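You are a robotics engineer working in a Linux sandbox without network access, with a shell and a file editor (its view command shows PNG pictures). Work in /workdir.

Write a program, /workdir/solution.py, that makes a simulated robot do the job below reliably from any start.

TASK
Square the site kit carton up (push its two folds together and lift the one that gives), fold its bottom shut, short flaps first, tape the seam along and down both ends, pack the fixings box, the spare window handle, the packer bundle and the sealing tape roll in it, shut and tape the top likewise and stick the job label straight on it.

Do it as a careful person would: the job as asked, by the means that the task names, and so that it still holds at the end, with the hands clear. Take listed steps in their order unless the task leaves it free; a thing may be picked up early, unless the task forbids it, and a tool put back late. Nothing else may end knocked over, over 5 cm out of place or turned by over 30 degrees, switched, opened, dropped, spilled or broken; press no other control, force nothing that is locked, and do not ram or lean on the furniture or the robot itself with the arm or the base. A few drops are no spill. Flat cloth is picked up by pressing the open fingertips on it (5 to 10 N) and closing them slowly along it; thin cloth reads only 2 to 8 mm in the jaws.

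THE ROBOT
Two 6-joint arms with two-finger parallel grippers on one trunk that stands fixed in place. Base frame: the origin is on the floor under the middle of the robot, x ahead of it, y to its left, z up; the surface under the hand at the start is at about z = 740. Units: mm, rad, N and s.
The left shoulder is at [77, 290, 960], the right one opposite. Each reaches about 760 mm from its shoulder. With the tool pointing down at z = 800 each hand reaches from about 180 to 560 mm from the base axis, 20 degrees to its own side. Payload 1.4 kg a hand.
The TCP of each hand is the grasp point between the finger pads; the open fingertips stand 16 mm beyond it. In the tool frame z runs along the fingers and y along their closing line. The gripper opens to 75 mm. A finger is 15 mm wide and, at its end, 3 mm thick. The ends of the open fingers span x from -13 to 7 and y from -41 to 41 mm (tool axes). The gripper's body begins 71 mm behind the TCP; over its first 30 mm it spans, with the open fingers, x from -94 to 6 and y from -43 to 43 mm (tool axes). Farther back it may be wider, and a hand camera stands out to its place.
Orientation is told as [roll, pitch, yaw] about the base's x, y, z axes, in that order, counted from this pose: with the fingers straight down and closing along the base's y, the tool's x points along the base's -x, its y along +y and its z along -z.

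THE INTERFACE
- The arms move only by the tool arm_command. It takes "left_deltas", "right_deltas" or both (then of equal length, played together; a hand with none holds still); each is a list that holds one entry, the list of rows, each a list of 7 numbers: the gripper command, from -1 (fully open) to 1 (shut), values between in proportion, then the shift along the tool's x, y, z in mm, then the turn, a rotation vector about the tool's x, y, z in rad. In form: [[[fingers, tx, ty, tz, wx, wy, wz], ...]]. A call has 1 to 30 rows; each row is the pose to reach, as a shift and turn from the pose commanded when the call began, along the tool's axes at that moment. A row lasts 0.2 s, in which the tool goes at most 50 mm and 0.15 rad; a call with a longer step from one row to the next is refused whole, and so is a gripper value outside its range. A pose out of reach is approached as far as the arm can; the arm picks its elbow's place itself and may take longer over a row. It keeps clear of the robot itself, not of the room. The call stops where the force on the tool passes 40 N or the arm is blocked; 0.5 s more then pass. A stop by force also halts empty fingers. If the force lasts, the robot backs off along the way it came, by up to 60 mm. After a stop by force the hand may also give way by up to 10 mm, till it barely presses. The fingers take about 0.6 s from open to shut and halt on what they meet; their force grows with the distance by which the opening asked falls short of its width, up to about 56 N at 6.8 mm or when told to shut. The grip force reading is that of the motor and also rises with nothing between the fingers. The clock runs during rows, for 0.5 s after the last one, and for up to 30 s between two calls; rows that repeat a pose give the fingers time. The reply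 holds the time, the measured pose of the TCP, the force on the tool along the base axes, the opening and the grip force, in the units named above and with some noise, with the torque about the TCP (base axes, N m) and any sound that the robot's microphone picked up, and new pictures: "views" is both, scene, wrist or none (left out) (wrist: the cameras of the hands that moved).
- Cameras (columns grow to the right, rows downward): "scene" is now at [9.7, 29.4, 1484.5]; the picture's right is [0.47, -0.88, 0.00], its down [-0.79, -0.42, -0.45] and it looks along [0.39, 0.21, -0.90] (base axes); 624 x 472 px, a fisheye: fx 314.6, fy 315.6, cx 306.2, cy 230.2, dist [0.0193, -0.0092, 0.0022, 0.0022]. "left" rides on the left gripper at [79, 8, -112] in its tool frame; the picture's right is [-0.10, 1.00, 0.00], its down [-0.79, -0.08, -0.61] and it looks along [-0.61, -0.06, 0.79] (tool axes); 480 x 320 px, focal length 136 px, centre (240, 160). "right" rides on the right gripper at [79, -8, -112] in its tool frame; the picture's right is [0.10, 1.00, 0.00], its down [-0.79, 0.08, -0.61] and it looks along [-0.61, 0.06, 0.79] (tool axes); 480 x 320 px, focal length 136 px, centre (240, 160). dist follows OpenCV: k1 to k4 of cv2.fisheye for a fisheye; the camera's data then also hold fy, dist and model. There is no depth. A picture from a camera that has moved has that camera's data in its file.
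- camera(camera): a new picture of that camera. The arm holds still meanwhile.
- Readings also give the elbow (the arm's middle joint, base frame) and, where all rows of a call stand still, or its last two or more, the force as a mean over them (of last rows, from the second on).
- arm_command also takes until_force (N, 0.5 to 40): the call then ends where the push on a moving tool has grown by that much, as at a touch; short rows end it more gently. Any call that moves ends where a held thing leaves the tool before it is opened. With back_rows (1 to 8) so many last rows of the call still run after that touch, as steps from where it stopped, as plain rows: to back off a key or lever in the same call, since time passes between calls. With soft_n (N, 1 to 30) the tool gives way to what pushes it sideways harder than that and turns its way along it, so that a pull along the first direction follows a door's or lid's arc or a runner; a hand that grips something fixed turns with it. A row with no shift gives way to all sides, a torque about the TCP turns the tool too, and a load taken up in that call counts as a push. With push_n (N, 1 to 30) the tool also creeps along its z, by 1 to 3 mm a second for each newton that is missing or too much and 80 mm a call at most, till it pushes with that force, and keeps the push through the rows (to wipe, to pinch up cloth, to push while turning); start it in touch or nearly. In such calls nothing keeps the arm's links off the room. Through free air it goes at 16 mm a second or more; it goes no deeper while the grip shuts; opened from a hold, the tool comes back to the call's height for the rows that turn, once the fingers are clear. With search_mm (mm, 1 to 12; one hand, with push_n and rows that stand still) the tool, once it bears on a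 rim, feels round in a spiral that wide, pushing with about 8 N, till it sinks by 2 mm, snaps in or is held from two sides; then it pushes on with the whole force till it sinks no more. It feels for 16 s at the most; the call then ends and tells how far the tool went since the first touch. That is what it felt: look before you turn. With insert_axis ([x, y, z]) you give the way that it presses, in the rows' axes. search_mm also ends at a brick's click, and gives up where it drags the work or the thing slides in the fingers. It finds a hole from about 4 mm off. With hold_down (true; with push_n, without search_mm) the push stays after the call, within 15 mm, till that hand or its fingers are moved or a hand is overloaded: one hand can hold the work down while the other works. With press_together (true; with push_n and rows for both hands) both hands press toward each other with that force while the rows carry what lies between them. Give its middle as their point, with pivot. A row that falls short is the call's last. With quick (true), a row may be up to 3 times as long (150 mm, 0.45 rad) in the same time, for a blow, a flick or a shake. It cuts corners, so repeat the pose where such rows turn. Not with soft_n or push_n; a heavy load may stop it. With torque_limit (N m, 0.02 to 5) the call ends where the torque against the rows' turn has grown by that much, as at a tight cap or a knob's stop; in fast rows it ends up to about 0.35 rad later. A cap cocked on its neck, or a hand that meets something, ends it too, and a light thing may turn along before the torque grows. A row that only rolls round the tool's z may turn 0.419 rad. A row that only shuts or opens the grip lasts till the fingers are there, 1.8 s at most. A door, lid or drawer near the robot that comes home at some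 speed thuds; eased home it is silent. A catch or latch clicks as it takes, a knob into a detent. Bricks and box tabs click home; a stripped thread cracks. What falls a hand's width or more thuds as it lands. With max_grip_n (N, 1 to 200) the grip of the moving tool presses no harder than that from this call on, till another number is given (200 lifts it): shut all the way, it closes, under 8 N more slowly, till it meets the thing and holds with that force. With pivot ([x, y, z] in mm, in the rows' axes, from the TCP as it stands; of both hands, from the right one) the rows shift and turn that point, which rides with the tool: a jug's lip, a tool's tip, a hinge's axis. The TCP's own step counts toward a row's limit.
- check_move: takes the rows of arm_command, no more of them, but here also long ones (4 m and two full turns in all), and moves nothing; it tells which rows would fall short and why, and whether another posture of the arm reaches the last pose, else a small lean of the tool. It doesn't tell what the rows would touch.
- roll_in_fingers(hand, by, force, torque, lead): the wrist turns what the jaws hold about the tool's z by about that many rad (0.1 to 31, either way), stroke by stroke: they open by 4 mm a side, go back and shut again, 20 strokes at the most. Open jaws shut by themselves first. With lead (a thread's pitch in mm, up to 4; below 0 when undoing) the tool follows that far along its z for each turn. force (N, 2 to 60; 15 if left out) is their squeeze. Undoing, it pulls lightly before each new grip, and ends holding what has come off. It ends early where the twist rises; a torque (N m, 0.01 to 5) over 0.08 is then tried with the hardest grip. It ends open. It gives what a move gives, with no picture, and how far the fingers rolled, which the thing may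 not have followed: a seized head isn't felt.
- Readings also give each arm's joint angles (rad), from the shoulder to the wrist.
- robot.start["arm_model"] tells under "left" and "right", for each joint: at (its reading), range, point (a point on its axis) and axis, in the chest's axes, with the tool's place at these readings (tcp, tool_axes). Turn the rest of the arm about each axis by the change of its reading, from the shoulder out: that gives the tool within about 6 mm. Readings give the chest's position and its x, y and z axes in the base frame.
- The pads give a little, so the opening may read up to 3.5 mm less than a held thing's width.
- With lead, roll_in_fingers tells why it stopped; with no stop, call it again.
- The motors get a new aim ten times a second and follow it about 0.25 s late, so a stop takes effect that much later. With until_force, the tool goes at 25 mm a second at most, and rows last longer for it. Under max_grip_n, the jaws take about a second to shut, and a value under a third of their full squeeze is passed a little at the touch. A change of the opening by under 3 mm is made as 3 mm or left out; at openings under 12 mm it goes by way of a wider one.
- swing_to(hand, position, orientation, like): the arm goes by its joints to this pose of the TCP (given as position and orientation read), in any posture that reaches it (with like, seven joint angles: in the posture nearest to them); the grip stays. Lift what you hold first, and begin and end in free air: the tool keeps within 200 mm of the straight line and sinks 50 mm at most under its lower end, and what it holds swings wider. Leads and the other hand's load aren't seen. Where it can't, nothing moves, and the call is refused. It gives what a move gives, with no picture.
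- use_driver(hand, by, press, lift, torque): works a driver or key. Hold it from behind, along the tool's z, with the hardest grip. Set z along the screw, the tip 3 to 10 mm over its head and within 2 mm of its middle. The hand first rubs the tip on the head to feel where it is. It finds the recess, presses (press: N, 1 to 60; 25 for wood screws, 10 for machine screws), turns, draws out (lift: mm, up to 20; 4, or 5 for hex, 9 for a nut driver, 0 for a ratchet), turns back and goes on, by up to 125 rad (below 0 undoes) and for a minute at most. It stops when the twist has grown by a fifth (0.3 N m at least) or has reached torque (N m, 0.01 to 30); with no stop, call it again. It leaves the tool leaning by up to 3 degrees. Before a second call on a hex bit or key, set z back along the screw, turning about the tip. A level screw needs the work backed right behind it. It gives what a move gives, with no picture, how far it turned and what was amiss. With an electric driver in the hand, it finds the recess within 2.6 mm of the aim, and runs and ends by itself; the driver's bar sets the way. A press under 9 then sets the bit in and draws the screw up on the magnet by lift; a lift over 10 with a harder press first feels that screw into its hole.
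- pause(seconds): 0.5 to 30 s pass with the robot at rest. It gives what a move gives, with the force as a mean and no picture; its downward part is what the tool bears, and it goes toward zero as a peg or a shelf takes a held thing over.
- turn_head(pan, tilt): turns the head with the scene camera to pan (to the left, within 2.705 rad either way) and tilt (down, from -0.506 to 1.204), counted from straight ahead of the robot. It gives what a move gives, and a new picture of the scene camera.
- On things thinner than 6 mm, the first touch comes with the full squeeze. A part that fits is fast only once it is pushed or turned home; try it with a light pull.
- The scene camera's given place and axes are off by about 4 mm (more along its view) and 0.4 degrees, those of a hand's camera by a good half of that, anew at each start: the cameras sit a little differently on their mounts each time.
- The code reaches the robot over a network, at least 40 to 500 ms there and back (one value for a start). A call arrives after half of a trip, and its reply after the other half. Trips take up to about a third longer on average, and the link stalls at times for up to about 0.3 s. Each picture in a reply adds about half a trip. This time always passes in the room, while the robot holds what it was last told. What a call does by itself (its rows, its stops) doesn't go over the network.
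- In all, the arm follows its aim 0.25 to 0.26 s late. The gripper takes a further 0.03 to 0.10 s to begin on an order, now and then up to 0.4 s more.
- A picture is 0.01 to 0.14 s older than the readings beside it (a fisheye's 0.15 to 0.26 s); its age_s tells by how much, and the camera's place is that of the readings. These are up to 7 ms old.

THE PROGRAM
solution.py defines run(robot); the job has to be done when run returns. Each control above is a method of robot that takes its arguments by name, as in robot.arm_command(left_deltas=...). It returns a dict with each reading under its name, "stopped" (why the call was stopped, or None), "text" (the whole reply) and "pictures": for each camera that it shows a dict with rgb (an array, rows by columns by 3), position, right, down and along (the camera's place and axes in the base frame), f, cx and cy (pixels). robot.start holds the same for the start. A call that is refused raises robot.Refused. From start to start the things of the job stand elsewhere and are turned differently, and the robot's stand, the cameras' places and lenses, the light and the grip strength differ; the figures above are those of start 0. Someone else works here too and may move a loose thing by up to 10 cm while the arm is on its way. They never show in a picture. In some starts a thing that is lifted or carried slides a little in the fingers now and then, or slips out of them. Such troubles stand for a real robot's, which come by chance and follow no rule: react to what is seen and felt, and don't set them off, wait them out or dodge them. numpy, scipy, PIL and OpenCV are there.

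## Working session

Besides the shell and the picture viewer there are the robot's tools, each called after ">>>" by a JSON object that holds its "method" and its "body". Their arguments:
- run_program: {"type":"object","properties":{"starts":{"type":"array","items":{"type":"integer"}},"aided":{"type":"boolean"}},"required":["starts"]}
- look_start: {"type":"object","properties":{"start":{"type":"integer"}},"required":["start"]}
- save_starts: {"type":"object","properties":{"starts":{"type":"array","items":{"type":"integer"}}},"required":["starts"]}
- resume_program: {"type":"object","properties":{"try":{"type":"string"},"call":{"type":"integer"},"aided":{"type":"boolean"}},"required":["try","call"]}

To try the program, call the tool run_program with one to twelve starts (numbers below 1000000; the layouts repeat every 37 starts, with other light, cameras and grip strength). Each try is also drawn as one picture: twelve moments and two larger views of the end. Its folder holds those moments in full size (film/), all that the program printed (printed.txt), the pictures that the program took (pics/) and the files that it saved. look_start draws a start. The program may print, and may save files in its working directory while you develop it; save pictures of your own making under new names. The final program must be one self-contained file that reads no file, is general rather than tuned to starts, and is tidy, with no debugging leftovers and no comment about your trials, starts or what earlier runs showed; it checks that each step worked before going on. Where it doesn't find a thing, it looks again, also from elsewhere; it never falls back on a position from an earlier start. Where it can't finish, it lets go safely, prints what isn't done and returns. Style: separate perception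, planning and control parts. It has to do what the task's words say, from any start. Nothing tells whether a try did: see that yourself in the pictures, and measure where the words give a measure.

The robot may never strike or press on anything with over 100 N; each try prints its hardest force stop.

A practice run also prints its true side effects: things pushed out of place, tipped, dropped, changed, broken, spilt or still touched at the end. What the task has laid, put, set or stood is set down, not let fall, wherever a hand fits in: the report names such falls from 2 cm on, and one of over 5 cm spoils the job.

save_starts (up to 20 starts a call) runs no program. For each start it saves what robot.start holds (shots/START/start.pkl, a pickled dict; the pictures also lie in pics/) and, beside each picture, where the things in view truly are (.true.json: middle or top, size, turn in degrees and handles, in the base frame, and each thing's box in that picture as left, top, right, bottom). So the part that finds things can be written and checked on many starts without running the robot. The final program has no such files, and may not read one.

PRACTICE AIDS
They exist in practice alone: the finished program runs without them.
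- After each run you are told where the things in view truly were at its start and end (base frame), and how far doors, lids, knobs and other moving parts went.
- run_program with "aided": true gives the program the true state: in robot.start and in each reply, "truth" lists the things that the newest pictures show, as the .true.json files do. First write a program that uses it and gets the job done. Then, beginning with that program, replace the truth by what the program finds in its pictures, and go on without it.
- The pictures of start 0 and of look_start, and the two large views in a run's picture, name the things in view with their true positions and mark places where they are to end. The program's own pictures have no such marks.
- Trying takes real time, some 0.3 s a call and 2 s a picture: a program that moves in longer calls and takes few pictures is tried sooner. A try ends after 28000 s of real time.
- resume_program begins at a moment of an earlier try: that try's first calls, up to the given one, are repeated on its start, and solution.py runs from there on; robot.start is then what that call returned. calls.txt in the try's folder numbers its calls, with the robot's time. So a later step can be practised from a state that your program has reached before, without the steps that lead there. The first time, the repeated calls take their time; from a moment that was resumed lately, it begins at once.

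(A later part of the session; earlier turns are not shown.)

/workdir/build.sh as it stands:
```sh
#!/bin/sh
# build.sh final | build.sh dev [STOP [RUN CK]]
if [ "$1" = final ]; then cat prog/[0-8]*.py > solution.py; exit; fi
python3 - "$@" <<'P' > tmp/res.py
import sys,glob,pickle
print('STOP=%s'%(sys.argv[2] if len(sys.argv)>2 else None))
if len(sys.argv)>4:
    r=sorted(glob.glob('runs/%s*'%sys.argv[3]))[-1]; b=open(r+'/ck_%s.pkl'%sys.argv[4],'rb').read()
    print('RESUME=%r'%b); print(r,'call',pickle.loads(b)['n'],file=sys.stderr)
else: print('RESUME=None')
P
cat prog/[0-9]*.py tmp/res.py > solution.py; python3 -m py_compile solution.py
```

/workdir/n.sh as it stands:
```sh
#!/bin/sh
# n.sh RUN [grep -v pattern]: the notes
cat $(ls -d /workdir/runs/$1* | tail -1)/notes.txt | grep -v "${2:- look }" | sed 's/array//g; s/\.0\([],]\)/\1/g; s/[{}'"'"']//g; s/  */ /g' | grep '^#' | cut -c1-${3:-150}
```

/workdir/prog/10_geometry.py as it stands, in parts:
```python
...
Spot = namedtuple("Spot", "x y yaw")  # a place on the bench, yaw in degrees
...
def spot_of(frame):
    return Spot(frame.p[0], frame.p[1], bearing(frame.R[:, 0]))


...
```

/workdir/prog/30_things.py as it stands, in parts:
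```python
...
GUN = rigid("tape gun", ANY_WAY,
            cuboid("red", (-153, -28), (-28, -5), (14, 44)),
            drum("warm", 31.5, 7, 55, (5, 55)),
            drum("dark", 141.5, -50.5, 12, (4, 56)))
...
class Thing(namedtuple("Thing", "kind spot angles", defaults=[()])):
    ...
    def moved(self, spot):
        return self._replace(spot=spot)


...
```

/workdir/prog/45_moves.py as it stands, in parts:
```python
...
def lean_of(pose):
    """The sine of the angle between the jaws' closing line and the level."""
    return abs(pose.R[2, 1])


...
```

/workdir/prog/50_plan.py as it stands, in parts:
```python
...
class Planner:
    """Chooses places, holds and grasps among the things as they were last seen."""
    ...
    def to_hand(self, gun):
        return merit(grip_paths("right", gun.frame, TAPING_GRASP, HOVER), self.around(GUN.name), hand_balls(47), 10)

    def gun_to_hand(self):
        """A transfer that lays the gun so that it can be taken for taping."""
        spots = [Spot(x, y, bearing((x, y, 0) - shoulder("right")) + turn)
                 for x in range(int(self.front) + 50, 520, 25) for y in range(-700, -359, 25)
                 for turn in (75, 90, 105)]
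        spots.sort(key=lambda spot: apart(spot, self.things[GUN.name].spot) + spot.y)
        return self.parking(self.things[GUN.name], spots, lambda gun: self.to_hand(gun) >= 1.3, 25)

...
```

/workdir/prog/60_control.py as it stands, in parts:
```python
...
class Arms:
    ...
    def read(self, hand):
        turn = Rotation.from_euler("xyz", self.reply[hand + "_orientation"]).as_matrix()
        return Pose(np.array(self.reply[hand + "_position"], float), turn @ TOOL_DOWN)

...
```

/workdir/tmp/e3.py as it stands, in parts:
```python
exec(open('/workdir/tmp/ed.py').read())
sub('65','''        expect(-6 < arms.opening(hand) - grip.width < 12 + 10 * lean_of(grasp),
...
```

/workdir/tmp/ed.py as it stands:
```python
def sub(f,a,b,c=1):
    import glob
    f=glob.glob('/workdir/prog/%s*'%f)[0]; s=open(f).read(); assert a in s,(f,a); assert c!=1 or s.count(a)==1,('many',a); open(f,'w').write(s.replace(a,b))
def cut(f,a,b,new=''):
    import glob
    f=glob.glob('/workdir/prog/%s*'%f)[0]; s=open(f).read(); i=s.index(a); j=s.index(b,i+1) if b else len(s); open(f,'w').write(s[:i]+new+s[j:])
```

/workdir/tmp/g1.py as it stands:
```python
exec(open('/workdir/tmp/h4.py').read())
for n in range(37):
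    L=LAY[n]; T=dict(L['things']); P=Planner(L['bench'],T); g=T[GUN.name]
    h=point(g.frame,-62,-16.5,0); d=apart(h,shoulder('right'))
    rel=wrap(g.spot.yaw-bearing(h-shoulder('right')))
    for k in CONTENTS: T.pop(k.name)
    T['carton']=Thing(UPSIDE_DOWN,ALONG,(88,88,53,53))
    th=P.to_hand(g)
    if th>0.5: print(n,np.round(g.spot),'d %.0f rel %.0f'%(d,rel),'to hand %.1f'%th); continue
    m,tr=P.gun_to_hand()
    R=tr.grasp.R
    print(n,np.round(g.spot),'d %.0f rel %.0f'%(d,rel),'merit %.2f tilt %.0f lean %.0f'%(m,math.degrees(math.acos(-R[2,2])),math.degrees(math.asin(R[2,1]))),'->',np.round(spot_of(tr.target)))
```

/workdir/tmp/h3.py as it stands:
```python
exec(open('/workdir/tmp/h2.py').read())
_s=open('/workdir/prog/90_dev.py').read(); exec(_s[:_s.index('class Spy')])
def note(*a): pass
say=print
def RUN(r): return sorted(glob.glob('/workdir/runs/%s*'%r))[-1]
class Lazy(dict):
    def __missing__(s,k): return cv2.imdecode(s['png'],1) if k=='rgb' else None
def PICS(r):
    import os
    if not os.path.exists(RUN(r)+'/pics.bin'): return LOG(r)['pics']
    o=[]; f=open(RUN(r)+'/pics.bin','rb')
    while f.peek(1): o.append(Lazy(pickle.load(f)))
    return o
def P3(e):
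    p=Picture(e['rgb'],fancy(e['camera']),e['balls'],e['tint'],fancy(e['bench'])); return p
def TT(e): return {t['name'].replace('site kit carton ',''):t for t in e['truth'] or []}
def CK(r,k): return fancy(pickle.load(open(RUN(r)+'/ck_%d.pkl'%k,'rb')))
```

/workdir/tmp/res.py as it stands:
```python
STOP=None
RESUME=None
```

```bash
cd /workdir; sed -n '/^Grip = /,/^def press_places/p' prog/45_moves.py; cat tmp/h4.py; cat > tmp/g2.py <<'E'
exec(open('/workdir/tmp/h3.py').read())
import sys
d=CK('080_start230',5); J=d['job']
T=J['things']; P=Planner(J['bench'],T)
print(P.front, {k:np.round(v.spot) for k,v in T.items()})
g=T[GUN.name]
for s in [(503,-680,34),(440,-688,24.6),(399,-706,27.5),(395,-710,25.5),(390,-700,25),(385,-700,22)]:
    T[GUN.name]=g.moved(Spot(*s)); m,tr=P.gun_to_hand()
    print(s,'to_hand %.2f'%P.to_hand(T[GUN.name]),'merit %.2f'%m,np.round(spot_of(tr.target)),'lean %.2f'%lean_of(tr.grasp), 'th there %.2f'%P.to_hand(g.moved(spot_of(tr.target))))
E
python3 tmp/g2.py
```

```text
Grip = namedtuple("Grip", "width xs y z above lean force weight")
GRIPS = {FIXINGS: Grip(50.0, (0, -18, 18, -36, 36), 0.0, 16.0, 7.0, 16.0, 20.0, 1.5),
         HANDLE: Grip(13.0, (18, 36, 52), -7.0, 9.0, 3.0, 24.0, 45.0, 1.5),
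         BUNDLE: Grip(29.0, (0, -18, 18, -34, 34), 0.0, 12.0, 7.0, 18.0, 25.0, 0.6),
         ROLL: Grip(54.0, (0,), 0.0, 10.0, 6.0, 0.0, 18.0, 0.4),
         GUN: Grip(23.0, (-62,), -16.5, 29.0, 10.0, 45.0, 200.0, 5.3)}
HOVER = 60.0


def lean_of(pose):
    """The sine of the angle between the jaws' closing line and the level."""
    return abs(pose.R[2, 1])


def jaws_for(kind, grasp):
    return min(GRIPS[kind].width + 22 + 30 * lean_of(grasp), WIDE_OPEN)


def above(pose, height):
    """Over a pose. Low down, leaning jaws back off so that what lies between them stays clear.
    High up, a tool that points straight down is pitched out to spare the wrist."""
    if height <= HOVER:
        way = UP - pose.R[2, 1] * pose.R[:, 1]
        return Pose(pose.p + height * way / way[2], pose.R)
    pitch = np.interp(height, (HOVER, 150), (0, 16)) if abs(pose.R[2, 0]) < 0.1 else 0
    return Pose(pose.p + height * UP, pose.R @ about_y(-pitch))


@functools.cache
def grasps(kind, loose=False):
    """Poses of the tool in a thing's frame, the most upright and central first. Loose ones
    reach farther, but the thing may shift as the jaws close."""
    grip, found = GRIPS[kind], []
    tilts = (0, -15, 15, -30, 30, -45, 45, -60, 60) if loose else (0, -9, 9, -18, 18, -28, 28, -40, 40)
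    leans = np.linspace(-grip.lean, grip.lean, 2 * math.ceil(grip.lean / 12) + 1) if loose else (0,)
    for tilt, lean in sorted(itertools.product(tilts, leans), key=lambda pair: abs(pair[0]) + 3 * abs(pair[1])):
        for x, turn in itertools.product(grip.xs, (0, 180)):
            R = about_x(lean) @ about_y(tilt) @ about_z(turn) @ TOOL_DOWN
            tips = np.array([(edge, side * (grip.width / 2 + 5), 16) for edge in (-13, 7) for side in (-1, 1)])
            z = grip.above - (tips @ R[2]).min()
            found.append(Pose(np.array([x, grip.y - (z - grip.z) * sin(lean) / cos(lean), z]), R))
    return found


# What lies in the carton has to stay below or between the swings of the short flaps. For each
# thing: places along the carton, the place across it, the height above its floor, and the step
# across that takes it away from what it is likeliest to catch on.

FLOOR = 2 * CARD + 0.5
Berth = namedtuple("Berth", "xs across height aside")
BERTHS = {FIXINGS: Berth((0,), -32, 0, 3), HANDLE: Berth((-25, -16), 22, 0, 5),
          BUNDLE: Berth((40, 46), 46, 0, -3), ROLL: Berth((0, 8, -8), -22, 32, 4)}


def berths(carton, kind):
    """Frames for setting a thing down, tipped so that the gripper leans away from the flap."""
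    xs, across, height, _ = BERTHS[kind]
    return [compose(carton.frame, Pose(np.array([x, across, FLOOR + height + GRIPS[kind].width / 2 * sin(lean)]),
                                       about_x(math.copysign(lean, across))))
            for lean in ((0,) if kind is HANDLE else (8, 12, 16)) for x in xs]


# Dragging: shut fingertips press on a thing, pitched away from the shoulder, and slide it.

Press = namedtuple("Press", "hand place pitch roll")


def pressing_on(press, spot, up=0.0, down=0.0):
    place = point(pose_of(spot), *press.place) + up * UP
    out = heading(bearing(place - shoulder(press.hand)))
    return touching(BASE, place, sin(press.pitch) * out - cos(press.pitch) * UP, press.roll * out, -down * UP)


def press_places(thing, spot):
exec(open('/workdir/tmp/h3.py').read())
LAY=fancy(pickle.load(open('/workdir/tmp/lay.pkl','rb')))
COL=dict(warm=(220,160,100),red=(230,40,40),green=(30,170,60),dark=(50,50,60),white=(250,250,250),bench=(150,175,165))
def top(things,bench,title='',mm=4.0,extra=()):
    im=np.full((int(1000/mm),int(1500/mm),3),90,np.uint8)
    px=lambda P:np.stack([(600-P[...,1])/mm,(1000-P[...,0])/mm],-1).round().astype(np.int32)
    for t in [bench,*things]:
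        for c,P in t.solids(): cv2.fillConvexPoly(im,cv2.convexHull(px(P)),COL[c])
        if t.kind is LYING: cv2.circle(im,tuple(px(point(t.frame,-110,-100,0))),3,(0,0,255),-1)
    for t in extra:
        for c,P in t.solids(): cv2.polylines(im,[cv2.convexHull(px(P))],True,(0,0,255))
    for h in SIDE: cv2.circle(im,tuple(px(shoulder(h))),3,(0,0,0),-1); cv2.circle(im,tuple(px(shoulder(h))),int(600/mm),(120,120,120),1)
    return text(im,title)
def jm(paths): return min(joint_margin(inverse(h,a.pose)) for h,p in paths.items() for a in p)
def show(name,paths):
    for h,p in paths.items():
        o=''
        for a in p:
            q=inverse(h,a.pose); m=np.r_[q-LIMITS[:,0],LIMITS[:,1]-q]; k=m.argmin(); o+=' %3d%s'%(100*m[k],'%d%s'%(k%6+1,'-+'[k//6]) and ('/%d%s'%(k%6+1,'-+'[k//6]) if m[k]<.2 else ''))
        print('%-8s %s'%(name,h[0]),o)
262.83336347580655 {'leaflet': array([ 823., -373.,    0.]), 'carton': array([ 350., -166.,  -19.]), 'tape gun': array([ 503., -680.,   34.]), 'label feeder': array([553., -70., -13.]), 'fixings box': array([334., 285.,  -2.]), 'window handle': array([335., 211., -10.]), 'packer bundle': array([458., 310.,   0.]), 'sealing tape roll': array([460., 236.,  -5.])}
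(503, -680, 34) to_hand -2.77 merit 1.64 [ 412. -675.   28.] lean 0.38 th there 1.76
(440, -688, 24.6) to_hand -0.64 merit 2.02 [ 387. -700.   24.] lean 0.20 th there 1.53
(399, -706, 27.5) to_hand -0.79 merit 2.02 [ 387. -700.   24.] lean 0.20 th there 1.53
(395, -710, 25.5) to_hand -1.42 merit 2.02 [ 387. -700.   24.] lean 0.20 th there 1.53
(390, -700, 25) to_hand 1.14 merit 1.01 [ 387. -700.   24.] lean 0.00 th there 1.53
(385, -700, 22) to_hand 1.76 merit 1.44 [ 387. -700.   24.] lean 0.00 th there 1.53
```

```bash
cd /workdir; cat > tmp/e.py <<'E'
exec(open('/workdir/tmp/ed.py').read())
sub('50','''        """A transfer that lays the gun so that it can be taken for taping."""
''','''        """A transfer that lays the gun so that it can be taken for taping, even if it lands a little off."""
        def suits(gun):
            return all(self.to_hand(gun.moved(Spot(*np.add(gun.spot, off)))) >= 1
                       for off in ((0, 0, 0), (16, -20, 0), (8, -8, 6), (8, -8, -6)))

''')
sub('50','spots, lambda gun: self.to_hand(gun) >= 1.3, 25)','spots, suits, 25)')
E
python3 tmp/e.py; ./build.sh dev >/dev/null; python3 tmp/g2.py; python3 tmp/g1.py; for r in 244 237; do ./n.sh 080_start$r | grep -E "find tape gun 0|TROUBLE" | tail -14 | cut -c1-70; done
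```

```text
262.83336347580655 {'leaflet': array([ 823., -373.,    0.]), 'carton': array([ 350., -166.,  -19.]), 'tape gun': array([ 503., -680.,   34.]), 'label feeder': array([553., -70., -13.]), 'fixings box': array([334., 285.,  -2.]), 'window handle': array([335., 211., -10.]), 'packer bundle': array([458., 310.,   0.]), 'sealing tape roll': array([460., 236.,  -5.])}
(503, -680, 34) to_hand -2.77 merit 1.64 [ 362. -675.   24.] lean 0.38 th there 1.76
(440, -688, 24.6) to_hand -0.64 merit 2.02 [ 337. -700.   20.] lean 0.20 th there 1.76
(399, -706, 27.5) to_hand -0.79 merit 2.02 [ 337. -700.   20.] lean 0.20 th there 1.76
(395, -710, 25.5) to_hand -1.42 merit 2.02 [ 337. -700.   20.] lean 0.20 th there 1.76
(390, -700, 25) to_hand 1.14 merit 1.01 [ 337. -700.   20.] lean 0.00 th there 1.76
(385, -700, 22) to_hand 1.76 merit 1.52 [ 337. -700.   20.] lean 0.00 th there 1.76
0 [ 501. -572.  -13.] d 466 rel 23 merit 1.73 tilt 0 lean 0 -> [ 459. -575.   40.]
1 [ 499. -453.    5.] d 417 rel 30 merit 2.25 tilt 0 lean 0 -> [ 507. -500.   51.]
2 [ 433. -625.    9.] d 471 rel 57 merit 2.17 tilt 0 lean 0 -> [ 408. -625.   32.]
3 [ 478. -449.   -3.] d 390 rel 21 merit 2.25 tilt 0 lean 0 -> [ 488. -525.   47.]
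4 [ 407. -551.   14.] d 405 rel 58 to hand 0.7
5 [ 492. -642.    1.] d 517 rel 46 merit 2.41 tilt 15 lean 0 -> [ 396. -650.   29.]
6 [ 555. -549.  -11.] d 500 rel 19 merit 2.55 tilt 15 lean 0 -> [ 483. -550.   44.]
7 [ 581. -628.   -9.] d 567 rel 27 merit 2.79 tilt 30 lean 0 -> [ 414. -625.   32.]
8 [ 505. -678.   33.] d 586 rel 80 merit 1.64 tilt 23 lean -22 -> [ 364. -675.   24.]
9 [ 523. -563.  -12.] d 480 rel 21 merit 2.55 tilt 15 lean 0 -> [ 462. -575.   41.]
10 [ 502. -504.   -4.] d 436 rel 26 merit 2.25 tilt 0 lean 0 -> [ 487. -525.   47.]
11 [ 606. -593.   29.] d 604 rel 63 merit 0.89 tilt 19 lean 11 -> [ 437. -600.   36.]
12 [ 456. -639.   20.] d 509 rel 67 to hand 1.6
13 [ 601. -476.   36.] d 549 rel 60 to hand 0.6
14 [ 403. -625.    4.] d 446 rel 54 merit 2.25 tilt 0 lean 0 -> [ 408. -625.   32.]
15 [ 637. -615.   24.] d 636 rel 58 merit 2.14 tilt 37 lean -22 -> [ 441. -600.   37.]
16 [ 496. -622.   28.] d 534 rel 71 to hand 1.8
17 [ 582. -530.   11.] d 531 rel 40 merit 0.97 tilt 15 lean 0 -> [ 443. -600.   37.]
18 [ 441. -634.  -12.] d 463 rel 35 merit 2.05 tilt 0 lean 0 -> [ 409. -625.   32.]
19 [ 415. -460.   -4.] d 339 rel 27 merit 2.25 tilt 0 lean 0 -> [ 412. -625.   32.]
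20 [ 401. -521.    6.] d 372 rel 48 merit 2.25 tilt 0 lean 0 -> [ 393. -650.   29.]
21 [ 498. -475.  -10.] d 415 rel 15 merit 2.25 tilt 0 lean 0 -> [ 489. -525.   47.]
22 [ 571. -720.   35.] d 664 rel 80 merit 1.15 tilt 34 lean 34 -> [ 383. -650.   28.]
23 [ 560. -618.   -2.] d 549 rel 35 merit 2.79 tilt 30 lean 0 -> [ 409. -625.   32.]
24 [ 563. -560.  -15.] d 510 rel 16 merit 2.55 tilt 15 lean 0 -> [ 466. -575.   41.]
25 [ 431. -623.   10.] d 469 rel 58 merit 2.25 tilt 0 lean 0 -> [ 410. -625.   32.]
26 [ 509. -669.    1.] d 547 rel 46 merit 2.79 tilt 30 lean 0 -> [ 362. -675.   24.]
27 [ 469. -686.   10.] d 542 rel 60 to hand 0.5
28 [ 430. -606.   30.] d 478 rel 77 to hand 1.8
29 [ 450 -620   15] d 485 rel 61 to hand 0.9
30 [ 592. -559.   -3.] d 543 rel 27 merit 2.79 tilt 30 lean 0 -> [ 460. -575.   40.]
31 [ 487. -508.   22.] d 449 rel 55 merit 2.25 tilt 0 lean 0 -> [ 494. -525.   48.]
32 [ 525. -681.   11.] d 577 rel 56 merit 2.78 tilt 45 lean 0 -> [ 389. -650.   28.]
33 [ 592. -678.   12.] d 626 rel 53 merit 2.71 tilt 46 lean -11 -> [ 439. -600.   37.]
34 [ 633. -589.   16.] d 610 rel 48 merit 1.30 tilt 45 lean 0 -> [ 442. -600.   37.]
35 [ 391. -570.    5.] d 398 rel 52 merit 2.25 tilt 0 lean 0 -> [ 384. -650.   28.]
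36 [ 511. -530.   -3.] d 458 rel 29 merit 2.14 tilt 0 lean 0 -> [ 464. -575.   41.]
#358 find tape gun 0 [ 423.4 -683.8 28.4] [] 1.00 0.71 107 0
#375 TROUBLE the tape gun cant be laid to hand
#380 find tape gun 0 [ 421.6 -681.8 28.8] [] 1.00 0.69 107 0
#398 find tape gun 0 [ 422.4 -681.9 31. ] [] 1.00 0.74 107 0
#416 find tape gun 0 [ 422.2 -680.9 30.7] [] 1.00 0.73 107 0
#432 TROUBLE the tape gun cant be laid to hand
#437 find tape gun 0 [ 421.2 -681. 29.2] [] 1.00 0.71 107 0
#455 find tape gun 0 [ 422.3 -678.9 31.9] [] 1.00 0.72 107 0
#473 find tape gun 0 [ 421.5 -680.4 30.1] [] 1.00 0.72 107 0
#490 TROUBLE the tape gun cant be laid to hand
#495 find tape gun 0 [ 422.1 -680.9 29.7] [] 1.00 0.70 107 0
#513 find tape gun 0 [ 421.9 -681.8 29.6] [] 1.00 0.70 107 0
#532 find tape gun 0 [ 421.6 -681.6 29.3] [] 1.00 0.69 107 0
#548 TROUBLE the tape gun cant be laid to hand
#302 find tape gun 0 [ 624. -611.4 23. ] [] 1.00 0.73 100 0
#322 find tape gun 0 [ 459.7 -629.1 37.9] [] 1.00 0.70 106 0
#341 find tape gun 0 [ 462.8 -632.9 36.3] [] 1.00 0.69 107 0
#358 TROUBLE the tape gun cant be laid to hand
#363 find tape gun 0 [ 443.1 -654.1 33.3] [] 1.00 0.69 107 0
#381 find tape gun 0 [ 442.4 -654.1 33.6] [] 1.00 0.69 107 0
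#400 find tape gun 0 [ 443. -653.1 34.4] [] 1.00 0.69 107 0
#417 TROUBLE the tape gun cant be laid to hand
#422 find tape gun 0 [ 441.3 -654. 34.4] [] 1.00 0.69 107 0
#441 find tape gun 0 [ 441.1 -652.3 35.9] [] 1.00 0.69 106 0
#460 find tape gun 0 [ 439.6 -653.4 34.5] [] 1.00 0.69 107 0
#476 TROUBLE the tape gun cant be laid to hand
#481 find tape gun 0 [ 439.7 -654.2 35.4] [] 1.00 0.70 107 0
#499 find tape gun 0 [ 438.2 -655.8 31.8] [] 1.00 0.67 107 0
```

```bash
cd /workdir; ./n.sh 080_start253 "follow|find (fix|win|pack|seal|tape|label)|confirm|scores" 170 | head -70
```

```text
#5 find carton 660 [ 389.4 -268.9 6.6] [2.] 0.94151306 0.98 156 0
#5 find tape gun 660 [ 484.7 -510.2 22.3] [] 0.8353696 0.76 115 0
#5 find label feeder 660 [551.5 15.4 -1.2] [] 0.90342504 0.97 117 0
#5 find fixings box 660 [294.6 48.2 39.4] [] 0.97198296 1.00 54 0
#5 find window handle 660 [ 409.6 20.2 -106.2] [] 0.9309448 0.94 54 0
#5 find packer bundle 660 [370.2 252.8 -37.3] [] 0.8483203 0.86 42 0
#5 find sealing tape roll 660 [490.5 149.1 0. ] [] 0.6750812 0.96 26 0
#17 cal left 0.91 1432 [ 4.8 -8.3 32. -37.6 16.9 26.6] [ 5.6 -1.4 2.3]
#29 cal right 0.86 1396 [ -2.7 -19.8 38.8 -25.2 -23.5 -4.8] [12. 1. -0.3]
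#29 == 0 find the things cpu 5.63 clock 70.20
#30 find carton 0 [ 389.3 -268.8 6.4] [2.] 1.00 0.98 156 0
#30 look [(leaf, [814, -187, 0]), (cart, [389, -269, 6]), (tape, [485, -510, 23]), (labe, [551, 15, -1]), (fixi, [295, 48, 39]), (wind, [409, 20, -106]), (pack, [371, 253
#33 confirm fixings box left [-0.9 0.1 -0.3] 1.00 83
#40 grip fixings box 49.00 [-0.4 -0.2 -0.6]
#48 set 49.00 [-3.1 0.7 0.4]
#52 find carton 0 [ 389.2 -269. 6.6] [2.] 1.00 0.99 156 0
#52 look [(leaf, [814, -187, 0]), (cart, [389, -269, 7]), (tape, [485, -510, 23]), (labe, [551, 15, -1]), (wind, [409, 20, -106]), (pack, [370, 253, -37]), (seal, [491, 1
#56 confirm window handle left [ 3.4 -0.2 -1.3] 0.87 97
#63 grip window handle 15.40 [-0.1 0.6 -0.8]
#72 set 15.40 [ 1.8 -0.9 0.8]
#76 find carton 0 [ 389.5 -269. 6.6] [2.] 1.00 1.00 156 0
#76 look [(leaf, [814, -187, 0]), (cart, [389, -269, 7]), (tape, [485, -510, 23]), (labe, [552, 15, -1]), (pack, [370, 253, -37]), (seal, [491, 149, 0]), (fixi, [402, 335
#79 confirm sealing tape roll left [ 1.2 -2.7 0. ] 1.00 46
#86 grip sealing tape roll 52.90 [-0.8 -0.6 -2.3]
#96 set 52.90 [-1.4 0.5 -2.6]
#100 find carton 0 [ 389.4 -268.8 6.5] [2.] 1.00 0.98 156 0
#100 look [(leaf, [814, -187, 0]), (cart, [389, -269, 6]), (tape, [485, -510, 23]), (labe, [552, 15, -1]), (pack, [371, 253, -37]), (fixi, [402, 335, 3]), (wind, [296, 21
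#100 == 1 make room cpu 2.51 clock 195.40
#101 find carton 0 [ 389.2 -268.9 6.5] [2.] 1.00 0.98 156 0
#101 look [(leaf, [814, -187, 0]), (cart, [389, -269, 7]), (tape, [484, -510, 23]), (labe, [551, 15, -1]), (pack, [370, 253, -37]), (fixi, [402, 335, 3]), (wind, [296, 21
#107 confirm carton [ 0.9 -1.6 0.8] [2.] 1.00 113
#108 follow left: [0, -3, 10], right: [3, 1, 7]
#109 follow left: [-3, 5, 4], right: [-4, 2, 3]
#111 follow left: [-0, -8, 2], right: [11, -7, 3]
#112 short right Shortfall(row=1, why="the arm would meet the robots body", mm=4, rad=0.0)
#113 short right Shortfall(row=1, why="the arm would meet the robots body", mm=8, rad=0.0)
#114 short right Shortfall(row=1, why="the arm would meet the robots body", mm=12, rad=0.0)
#115 short right Shortfall(row=1, why="the arm would meet the robots body", mm=11, rad=0.0)
#115 follow left: [-0, -7, 2], right: [11, -6, 3]
#116 short right Shortfall(row=1, why="the arm would meet the robots body", mm=6, rad=0.0)
#117 short right Shortfall(row=1, why="the arm would meet the robots body", mm=11, rad=0.0)
#118 short right Shortfall(row=1, why="the arm would meet the robots body", mm=16, rad=0.0)
#119 short right Shortfall(row=1, why="the arm would meet the robots body", mm=20, rad=0.0)
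#119 TROUBLE the right hand falls short (the arm would meet the robots body)
#128 find carton 0 [357.6 -69.3 -81. ] [2.] 1.00 0.98 166 0
#128 look [(leaf, [814, -187, 0]), (cart, [358, -69, -81]), (tape, [485, -510, 23]), (labe, [552, 15, -1]), (pack, [370, 253, -37]), (fixi, [402, 335, 3]), (wind, [296, 2
#133 confirm carton [-1.2 -0. 0.3] [2.] 0.97 102
#134 follow left: [2, -1, 7], right: [2, 2, 3]
#135 follow left: [-2, 4, 3], right: [-5, 1, 2]
#136 follow left: [-6, 16, 1], right: [-4, 14, 3]
#137 follow left: [-1, 4, 1], right: [1, 3, 3]
#138 follow left: [-1, 4, 1], right: [1, 2, 3]
#139 follow left: [-0, 5, 1], right: [1, 5, 3]
#140 follow left: [-0, 6, -12], right: [-4, 0, -6]
#145 find carton 0 [ 380.9 -122.3 -78.7] [2.] 1.00 0.98 168 0
#145 look [(leaf, [814, -187, 0]), (cart, [381, -122, -79]), (tape, [485, -510, 23]), (labe, [551, 15, -1]), (pack, [371, 253, -37]), (fixi, [402, 335, 3]), (wind, [296, 
#148 confirm carton [ 0. 0.1 -0. ] [2.] 0.99 168
#149 follow left: [-7, 10, -1], right: [0, -5, -0]
#150 follow left: [-5, 7, 1], right: [4, -7, -2]
#150 folds left: ([-107.4, -3.9, 2. ]), right: ([257.2, 2.3, 0.2])
#151 follow left: [1, -4, 2], right: [1, 5, 4]
#152 follow left: [-10, 7, -2], right: [24, -34, 11]
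#152 span 363.71
#153 follow left: [-19, 12, -3], right: [32, -36, 16]
#153 span 365.59
#154 follow left: [-22, 12, -4], right: [13, 12, 6]
#154 span 312.89
#154 span 312.89
#155 follow left: [-21, 10, -2], right: [-3, 10, -6]
#157 follow left: [-3, 0, -5], right: [-6, -5, -4]
```

```bash
cd /workdir; ./n.sh 080_start253 "find (fix|win|pack|seal|tape|label)|scores|look" 130 | awk -F'[# ]' '$2>=157' | head -70; ls runs | tail -14; python3 tmp/v.py 080_start253 2>&1 | tail -3; cat tmp/v.py
```

```text
#157 follow left: [-3, 0, -5], right: [-6, -5, -4]
#159 follow right: [-2, 2, -8]
#162 find carton 0 [ 388.9 -120.8 -79.7] [90.] 1.00 0.33 166 0
#162 find carton 0 [ 388.3 -120.9 -79.6] [2.] 1.00 0.15 168 0
#162 find carton 130 [381.4 -73.1 -79.2] [91.3] 0.87321776 0.98 166 0
#162 find carton 130 [397.3 -53.7 -39.8] [2.] 0.74113214 0.05 159 0
#162 look [(leaf, [814, -187, 0]), (cart, [381, -73, -79]), (tape, [485, -510, 22]), (labe, [553, 16, -2]), (pack, [371, 253, -37]
#162 == 2 square the carton up cpu 10.03 clock 388.70
#163 find carton 0 [381.3 -73.5 -79.3] [91.5] 1.00 0.96 166 0
#163 look [(leaf, [814, -187, 0]), (cart, [381, -74, -79]), (tape, [484, -510, 22]), (labe, [553, 17, -3]), (pack, [371, 253, -37]
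#164 find carton 0 [381.8 -74.3 -79.2] [91.8] 1.00 0.98 166 0
#164 look [(leaf, [814, -187, 0]), (cart, [382, -74, -79]), (tape, [484, -510, 22]), (labe, [553, 16, -2]), (pack, [371, 253, -37]
#164 shift 1.46 [375 -20 -90] (42, 30)
#168 confirm carton [ 2.2 -1.6 0. ] [92.6] 0.97 143
#174 pinch 6.30
#176 follow left: [7, -38, 53]
#178 follow left: [-4, -4, -2]
#181 find carton 0 [381.7 -20.1 -91. ] [ 0. 0. -0.4 0. ] 1.00 0.06 189 0
#181 find carton 0 [381.7 -73.8 -78.9] [92.3] 1.00 0.01 166 0
#181 find carton 130 [303.9 67.7 -93.7] [ 1.6 -0.1 -0.3 -0. ] 0.75999594 0.59 184 0
#181 find carton 130 [322.9 59.4 -94.1] [92.3] 0.7339324 0.93 135 0
#181 look [(leaf, [814, -187, 0]), (cart, [323, 59, -94]), (tape, [485, -510, 22]), (labe, [553, 15, -1]), (pack, [370, 253, -37])
#181 TROUBLE no place is found to stand the carton
#183 find carton 0 [322.7 62.3 -94.2] [91.2] 1.00 0.95 136 0
#183 look [(leaf, [814, -187, 0]), (cart, [323, 62, -94]), (tape, [485, -510, 22]), (labe, [552, 15, -1]), (pack, [370, 252, -38])
#188 short right Shortfall(row=14, why=the arm would meet the other arm, mm=19, rad=0.087)
#189 short right Shortfall(row=1, why=the arm would meet the other arm, mm=14, rad=0.07)
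#190 confirm carton [-4.3 2.1 3.9] [92.2] 0.79 80
#191 short right Shortfall(row=1, why=the arm would meet the other arm, mm=4, rad=0.0)
#192 short right Shortfall(row=1, why=the arm would meet the other arm, mm=8, rad=0.017)
#193 short right Shortfall(row=1, why=the arm would meet the other arm, mm=14, rad=0.017)
#194 short right Shortfall(row=1, why=the arm would meet the other arm, mm=17, rad=0.035)
#195 short right Shortfall(row=1, why=the arm would meet the other arm, mm=23, rad=0.035)
#195 TROUBLE the right hand falls short (the arm would meet the other arm)
#202 find carton 0 [ 346.4 -200.4 -106.6] [90.9] 1.00 0.02 144 0
#202 find carton 130 [ 386.9 -69.9 -144.2] [88.3] 0.4758629 0.01 165 0
#202 find carton 130 [425.9 -71.6 -77.3] [2.] 0.43619126 0.04 162 0
#202 find carton 130 [391.5 -72.8 -60.7] [29.2] 0.42896533 0.03 175 0
#202 find carton 130 [376.6 -72.4 -68.8] [59.4] 0.43547067 0.02 174 0
#202 find carton 130 [ 387.2 -69.7 -144.5] [87.4] 0.4759818 0.01 167 0
#202 find carton 660 [323.7 71.5 85.8] [92.3] 0.7947444 0.96 134 0
#202 look [(leaf, [814, -187, 0]), (cart, [324, 71, 86]), (tape, [485, -510, 22]), (labe, [553, 15, -1]), (pack, [370, 252, -38]),
#202 TROUBLE no place suits the carton
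#204 find carton 0 [323.9 73. 85.8] [92.9] 1.00 0.95 132 0
#204 look [(leaf, [814, -187, 0]), (cart, [324, 73, 86]), (tape, [485, -510, 22]), (labe, [552, 15, -1]), (pack, [370, 253, -38]),
#204 TROUBLE no place suits the carton
#204 FAILED in 3 turn its bottom up Trouble(no place suits the carton)
#204 Traceback (most recent call last):
078_start186
079_start218
080_start227
080_start229
080_start230
080_start233
080_start235
080_start237
080_start239
080_start244
080_start251
080_start253
080_start255
080_start256
    r=sys.argv[1]; P=PICS(r); sel=eval('P[%s]'%sys.argv[2]) if ':' in sys.argv[2] else [e for e in P if str(e['n']) in sys.argv[2].split(',')]
                                                                      ~~~~~~~~^^^
IndexError: list index out of range
exec(open('/workdir/tmp/h3.py').read())
# v.py RUN sel [cols scale crop]
r=sys.argv[1]; P=PICS(r); sel=eval('P[%s]'%sys.argv[2]) if ':' in sys.argv[2] else [e for e in P if str(e['n']) in sys.argv[2].split(',')]
cols=int(sys.argv[3]) if len(sys.argv)>3 else 4; S=float(sys.argv[4]) if len(sys.argv)>4 else 1.2
x0,y0,x1,y1=map(int,(sys.argv[5] if len(sys.argv)>5 else '170,90,450,330').split(','))
ims=[]
for e in sel:
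    T=TT(e); c=T.get('site kit carton')
    print(e['n'],e['cam'][0],c and (c['centre'],c['yaw'],c.get('tilt')),' '.join('%s=%s'%(''.join(w[0] for w in k.split()),t['now']) for k,t in T.items() if 'now' in t))
    im=e['rgb'][y0:y1,x0:x1] if e['cam']=='scene' else cv2.resize(e['rgb'],(x1-x0,(x1-x0)*2//3),interpolation=cv2.INTER_AREA)
    ims.append(text(cv2.resize(np.ascontiguousarray(im),None,fx=S,fy=S,interpolation=cv2.INTER_CUBIC),str(e['n'])))
save(ims,cols)
```

```bash
cd /workdir; python3 tmp/v.py 080_start253 101,128,145,162,168,181,190,202 4 1.3 150,110,450,380
```

```text
101 s None 
128 s None 
145 s None 
162 s None 
168 s None 
181 s None 
190 s None 
202 s None 
```

View /workdir/tmp/m.png

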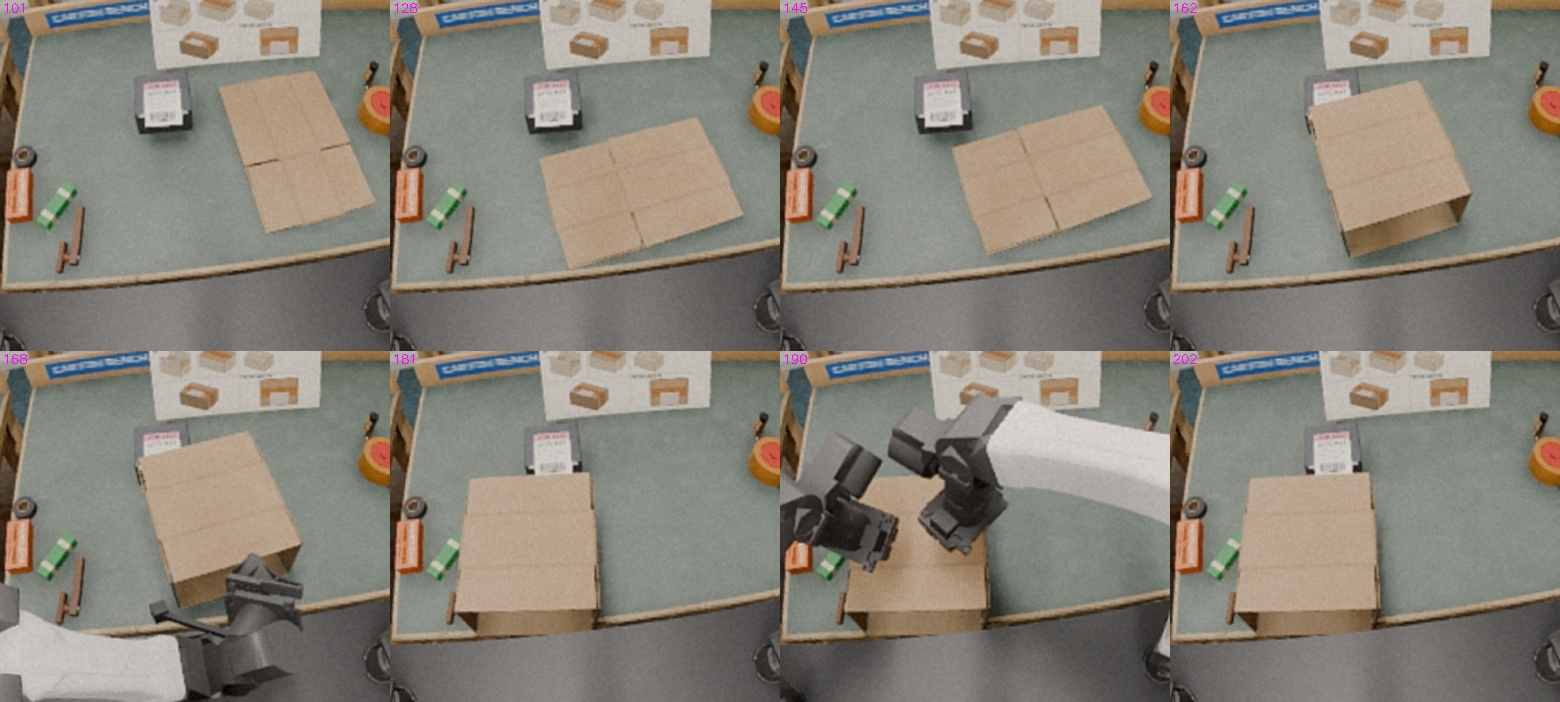

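```bash
cd /workdir; sed -n '1,/^Grip = /p' prog/45_moves.py | grep -v '^$' | head -210; for r in runs/077_* runs/080_*; do r=${r#runs/}; echo $r $(./n.sh $r | grep -A9 -m1 " shift " | grep -E "shift|pinch|follow" | cut -d' ' -f2- | tr '\n' ' '); done | cut -c1-150
```

```text
# --------------------------------------------------------------------------------------
# Planning: how the hands work on the things
# --------------------------------------------------------------------------------------
NO_FORCE = np.zeros(3)
class Aim(namedtuple("Aim", "pose force at", defaults=[NO_FORCE, None])):
    """A pose of the tool in which it pushes with a force at a point, by default at the TCP."""
    @property
    def point(self):
        return self.pose.p if self.at is None else self.at
    def shifted(self, by):
        return Aim(Pose(self.pose.p + by, self.pose.R), self.force, self.point + by)
def touching(frame, place, along, closing, force=NO_FORCE, contact=FINGERTIP):
    """The aim that brings a point of the tool to a place; all but that point are in the frame."""
    R, at = frame.R @ tool_axes(along, closing), point(frame, *place)
    return Aim(Pose(at - R @ contact, R), frame.R @ force, at)
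def both(aim, values):
    """A path for each hand, with one aim for each of the values."""
    return {hand: [aim(hand, value) for value in values] for hand in SIDE}
# Squaring up: the left fingertips stop the fold that stays, the right ones lift the other.
FLAT_FOLDS = {"left": -LENGTH / 2 * X, "right": (LENGTH / 2 + WIDTH) * X}
def at_fold(hand, frame, place, push=0.0, down=0.0):
    s = SIDE[hand]
    return touching(frame, place, leaning(35 if s > 0 else -12, 6), -X, (s * push, 0, -down))
def before_fold(hand, lying):
    angle = 0 if hand == "left" or is_flat(lying) else lying.angles[0]
    aim = opening_up(hand, lying.frame, FLAT_FOLDS[hand] - 22 * SIDE[hand] * X, angle)
    return Aim(raised(aim.pose, 0 if angle else 50))
def opening_up(hand, frame, start, angle, harder=0.0):
    """The aim when the walls stand at an angle; start is where the fingertips met their fold.
    Against a harder push the left fingertips brace themselves on the bench."""
    def by_angle(*pairs):
        return np.interp(angle, pairs[::2], pairs[1::2])
    wall, normal = np.array([cos(angle), 0, sin(angle)]), np.array([-sin(angle), 0, cos(angle)])
    force = by_angle(0, 1, 55, 4) * normal - by_angle(0, 18, 10, 16, 30, 9, 60, 6, 105, 5, 145, 2) * wall
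    if hand == "right":
        return touching(frame, start + WIDTH * (wall - X),
                        leaning(by_angle(30, -12, 100, 25), by_angle(30, 6, 100, 24)), -X,
                        force - harder * unit(LENGTH * X + WIDTH * wall),
                        FINGERTIP + by_angle(20, 0, 70, 20) * np.array([0, 0.42, -1]))
    return touching(frame, start + max(angle - 100, 0) * np.array([-4, 0, 2.5]),
                    leaning(by_angle(40, 35, 90, 50), 7), -X,
                    (harder / 3 - force[0], 0, -4 - harder) if angle <= 100 else NO_FORCE)
# Moving the open carton, which a squeeze would skew: the left hand pinches a long bottom flap,
# turned in the flap's plane. Where it can't come level with the flap, it starts at a slant.
FlapHold = namedtuple("FlapHold", "carton spot side turn slant")
def by_the_flap(hold, share, back=0.0, weight=0.0):
    """The aim at a share of the way from where the carton lies or stands to standing at the spot."""
    start, lying = hold.carton.spot, 90.0 * (hold.carton.kind is LYING)
    if lying:
        start = Spot(*point(hold.carton.frame, WIDTH * cos(hold.carton.angles[0]), 0, 0)[:2], start.yaw)
    tipped = np.interp(share, (0, 0.7), (lying, 0))
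    height = (TO_SIDE * sin(tipped) + TO_FLAP_EDGES * cos(tipped)
              + np.interp(share, (0.1, 0.3, 0.8, 1), (0, 25, 25, 0)))
    level = pose_of(between(start, hold.spot, np.interp(share, (0.2, 0.8), (0, 1))), TABLE + height)
    slanted = level.R @ about_x(min(tipped, lying - hold.slant) if lying else 0)
    pinched = point(level, *about_x(tipped) @ (0, hold.side * (WIDTH + CARD) / 2, HEIGHT / 2 + FLAP - 20))
    return Aim(Pose(pinched + back * slanted @ UP, slanted @ tool_axes(leaning(hold.turn, 0), Y)),
               weight * UP, level.p)
# Turning over and carrying: the carton hangs between the two shut grippers' tips and swings
# about them. A pivot is a frame between the tips, with its y axis towards the left hand.
Hold = namedtuple("Hold", "start end half lift sweep pitches", defaults=[0.0, None])
CARTON_WEIGHT, SQUEEZE = 2.0, 8.5
SWEEP = 60.0  # how far the tools pitch along with a carton that swings
def clamping(hand, pivot, half, pitch, squeeze=0.0, bear=0.0):
    s = SIDE[hand]
    return touching(pivot, s * half * Y, (cos(pitch), -0.85 * s, -sin(pitch)), Y, (0, -s * squeeze, bear))
def swinging(hand, hold, share, squeeze=0.0):
    """The aim at a share of the way from lifting the carton to setting it down."""
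    top = hold.end.p[2] + hold.lift
    pivot = blend(hold.start, hold.end, np.interp(share, (0.1, 0.75), (0, 1)))
    pivot.p[2] = np.interp(share, (0, 0.5 if hold.sweep else 0.15, 0.75, 1),
                           (hold.start.p[2], top, top, hold.end.p[2]))
    pitch = hold.pitches[hand] + np.interp(share, (0.1, 0.7), (0, hold.sweep))
    return clamping(hand, pivot, hold.half, pitch, squeeze,
                    np.interp(share, (0, 0.1, 0.9, 1), (0, 1, 1, -1)) * CARTON_WEIGHT / 2 * (squeeze > 0))
def beside(hand, hold, at_end=False):
    """A fingertip's width from the carton, before the hold or after it."""
    return clamping(hand, hold[at_end], hold.half + 28, hold.pitches[hand] + at_end * hold.sweep)
def pivot_in(thing, place, turn=0.0):
    return compose(thing.frame, Pose(np.array(place, float), about_z(turn)))
BALANCE = 12.0  # from the walls' middle towards the open flaps, once the bottom is shut
def tipping_on_end(carton, spot):
    return Hold(pivot_in(carton, (-70, 0, TO_FLAP_EDGES - BALANCE)),
                pivot_in(Thing(ON_END, spot), (-BALANCE, 0, TO_END + 70)),
                TO_SIDE, 41.0, SWEEP)
def tipping_upright(carton, spot):
    lever = BALANCE + 32
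    return Hold(pivot_in(carton, (-lever, 0, TO_END)), pose_of(spot, TABLE + TO_SHUT_FACE + lever),
                TO_SIDE, 68.0, SWEEP)
def carrying(carton, spot, by_ends):
    """The upright carton, which may be packed, is slid."""
    place = (-BALANCE, 0, TO_END + 30) if carton.kind is ON_END else (0, 0, WALL_MIDDLE[carton.kind] + 25)
    turn = 90 if by_ends else 0
    return Hold(pivot_in(carton, place, turn), pivot_in(carton.moved(spot), place, turn),
                TO_END if by_ends else TO_SIDE, 0.0 if carton.kind is UPRIGHT else 10.0)
# Folding the flaps, both of a pair at once so that the pushes cancel out.
OVERBEND = {UPSIDE_DOWN: 150.0, UPRIGHT: 142.0}  # the short flaps spring back by two fifths of this
def on_short_flap(hand, carton, angle, push=0.0, gap=0.0):
    """The open tube stands across, so that the pads' ends can push: they don't slide, which
    would let it skew. Later the left hand has the near flap, the right hand the far one."""
    end, share = -SIDE[hand] * X, min(angle / 135, 1)
    along, face = flap_axes(end, angle)
    place = (LENGTH / 2 * end + (SHORT_HINGE - HEIGHT / 2) * UP + (CARD + 1.5 + gap) * face
             + np.interp(angle, (45, 120), (58, 47)) * along)
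    if carton.kind is UPSIDE_DOWN:
        tilt = np.interp(angle, (0, 60, 150), (38, 30, 12))
        return touching(rim(carton), place - 28 * Y, leaning(SIDE[hand] * tilt, 5), -X, -push * face)
    if hand == "left":
        return touching(rim(carton), place, leaning(40 - 23 * share, 0), Y, -push * face,
                        (-9, 0, 16))
    return touching(rim(carton), place + 22 * min(2 * share, 1) * Y, leaning(-10 * share, 35 - 11 * share),
                    heading(180 + 45 * share), -push * face)
# A long flap's new crease is stiff and then gives way suddenly, so that the carton would slide
# off between two pushes. Each is first broken by a hand that pinches the flap and bears down.
Crease = namedtuple("Crease", "hand side turn")
CREASED, CREASE_REST, LONG_FLAP_REST = 48.0, 22.0, 53.0
def creasing(crease, carton, angle, back=0.0, down=0.0):
    along, face = flap_axes(crease.side * Y, angle)
    place = crease.side * WIDTH / 2 * Y + CARD / 2 * face + (FLAP - 20 + back) * along
    aim = touching(rim(carton), place, sin(crease.turn) * X - cos(crease.turn) * along,
                   crease.side * face, contact=np.zeros(3))
    return Aim(aim.pose, -down * UP, rim(carton).p)
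def on_long_flap(hand, carton, angle, push=0.0, gap=0.0):
    side = SIDE[hand] * Y
    along, face = flap_axes(side, angle)
    place = WIDTH / 2 * side - 10 * X + (CARD + 1.5 + gap) * face + np.interp(angle, (30, 90), (58, 55)) * along
    return touching(rim(carton), place, leaning(20, -SIDE[hand] * 35), Y, -push * face)
def astride_seam(carton, up=0.0, down=0.0):
    """The left hand's open fingertips, one on each long flap."""
    return touching(rim(carton), (0, 0, CARD + up), leaning(45, 0), Y, -down * UP, (5, 0, 16))
def beside_seam(carton, up=0.0, down=0.0):
    return touching(rim(carton), (0, 52, CARD + up), leaning(10, -50), Y, -down * UP)
# Taping: the gun's roller runs up the far end, along the seam and down the near end.
ROLLER, ROLLER_RADIUS = np.array([141.5, -50.5, 29.0]), 12.0
TAPING_GRASP = Pose(np.array([-55.0, -16.5, 26.0]), tool_axes(leaning(15, 0), -Y))
def with_roller(carton, place, slope, force=NO_FORCE):
    """The roller's middle at a place in the rim's frame, the handle at a slope above the seam."""
    nose = np.array([cos(slope), 0, -sin(slope)])
    gun = np.array([nose, cross(-Y, nose), -Y]).T
    tool = compose(Pose(np.array(place, float) - gun @ ROLLER, gun), TAPING_GRASP)
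    return Aim(compose(rim(carton), tool), rim(carton).R @ force, point(rim(carton), *place))
def seam_slope(x):
    return float(np.interp(x, (-55, 78), (43, 84)))
# Picking things up. For each: its width, where it may be gripped along it, the middle of its
# section there, how far the fingertips stay above its base, how far the jaws may lean, the hardest
# grip that it takes, and its weight.
Grip = namedtuple("Grip", "width xs y z above lean force weight")
077_start185 shift 1.18 [405 -20 -90] (52, 16) pinch 3.10 follow left: [1, -6, -0] follow left: [1, -5, 1]
077_start186 shift 1.41 [375 0 -80] (30, 30) pinch 3.00 follow left: [8, -13, 4] follow left: [1, -8, 5]
077_start187 shift 1.50 [405 -20 -90] (52, 16) pinch 3.10 follow left: [1, -3, -3] follow left: [3, -4, 2]
077_start192 shift 1.21 [407 -20 -90] (52, 16) pinch 3.10 follow left: [3, -8, 4] follow left: [1, -4, 0]
077_start193
077_start196 shift 2.14 [448 -20 -80] (52, 16) pinch 3.10 follow left: [5, -7, 3] follow left: [2, -5, 3]
077_start202 shift 2.89 [441 -20 -80] (52, 16) pinch 2.90 follow left: [3, -5, 2] follow left: [2, -6, 1]
077_start207 shift 2.25 [408 -20 -90] (52, 24) pinch 3.20 follow left: [5, -8, 2] follow left: [0, -5, 2]
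077_start208 shift 2.12 [405 -20 -90] (52, 24) pinch 4.00 follow left: [4, -8, 1] follow left: [-1, -5, 2]
077_start211 shift 1.20 [405 -20 -90] (52, 30) pinch 3.00 follow left: [4, -10, 6] follow left: [-1, -6, 3]
077_start216
077_start218
080_start227 shift 0.95 [375 0 -80] (30, 30) pinch 9.90 follow left: [3, -9, 11] follow left: [-0, -3, -3]
080_start229 shift 2.25 [406 -20 -90] (52, 24) pinch 3.10 follow left: [5, -8, 3] follow left: [1, -4, 3]
080_start230 shift 0.53 [375 0 -80] (30, 30) pinch 6.10 follow left: [7, -26, 56] follow left: [-1, -4, -1]
080_start233 shift 2.13 [440 -20 -80] (52, 16) pinch 3.00 follow left: [2, -5, 2] follow left: [2, -4, 3]
080_start235 shift 1.67 [440 -20 -80] (52, 16) pinch 3.10 follow left: [4, -5, 2] follow left: [1, -4, 5]
080_start237 shift 2.48 [434 -20 -80] (52, 16) pinch 3.10 follow left: [2, -6, -3] follow left: [4, -6, 4]
080_start239 shift 3.10 [438 -20 -80] (52, 16) pinch 2.80 follow left: [-1, -4, -2] follow left: [2, -5, 2]
080_start244 shift 2.14 [406 -20 -90] (52, 24) pinch 3.40 follow left: [5, -8, 4] follow left: [0, -5, 8]
080_start251 shift 1.45 [405 -20 -90] (52, 30) pinch 3.70 follow left: [6, -11, 4] follow left: [0, -4, 4]
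080_start253 shift 1.46 [375 -20 -90] (42, 30) pinch 6.30 follow left: [7, -38, 53] follow left: [-4, -4, -2]
080_start255 shift 2.49 [440 -20 -80] (52, 16) pinch 2.80 follow left: [5, -6, -2] follow left: [2, -4, 3]
080_start256 shift 2.59 [406 -20 -90] (52, 24) pinch 3.10 follow left: [2, -7, 1] follow left: [2, -5, 2]
```

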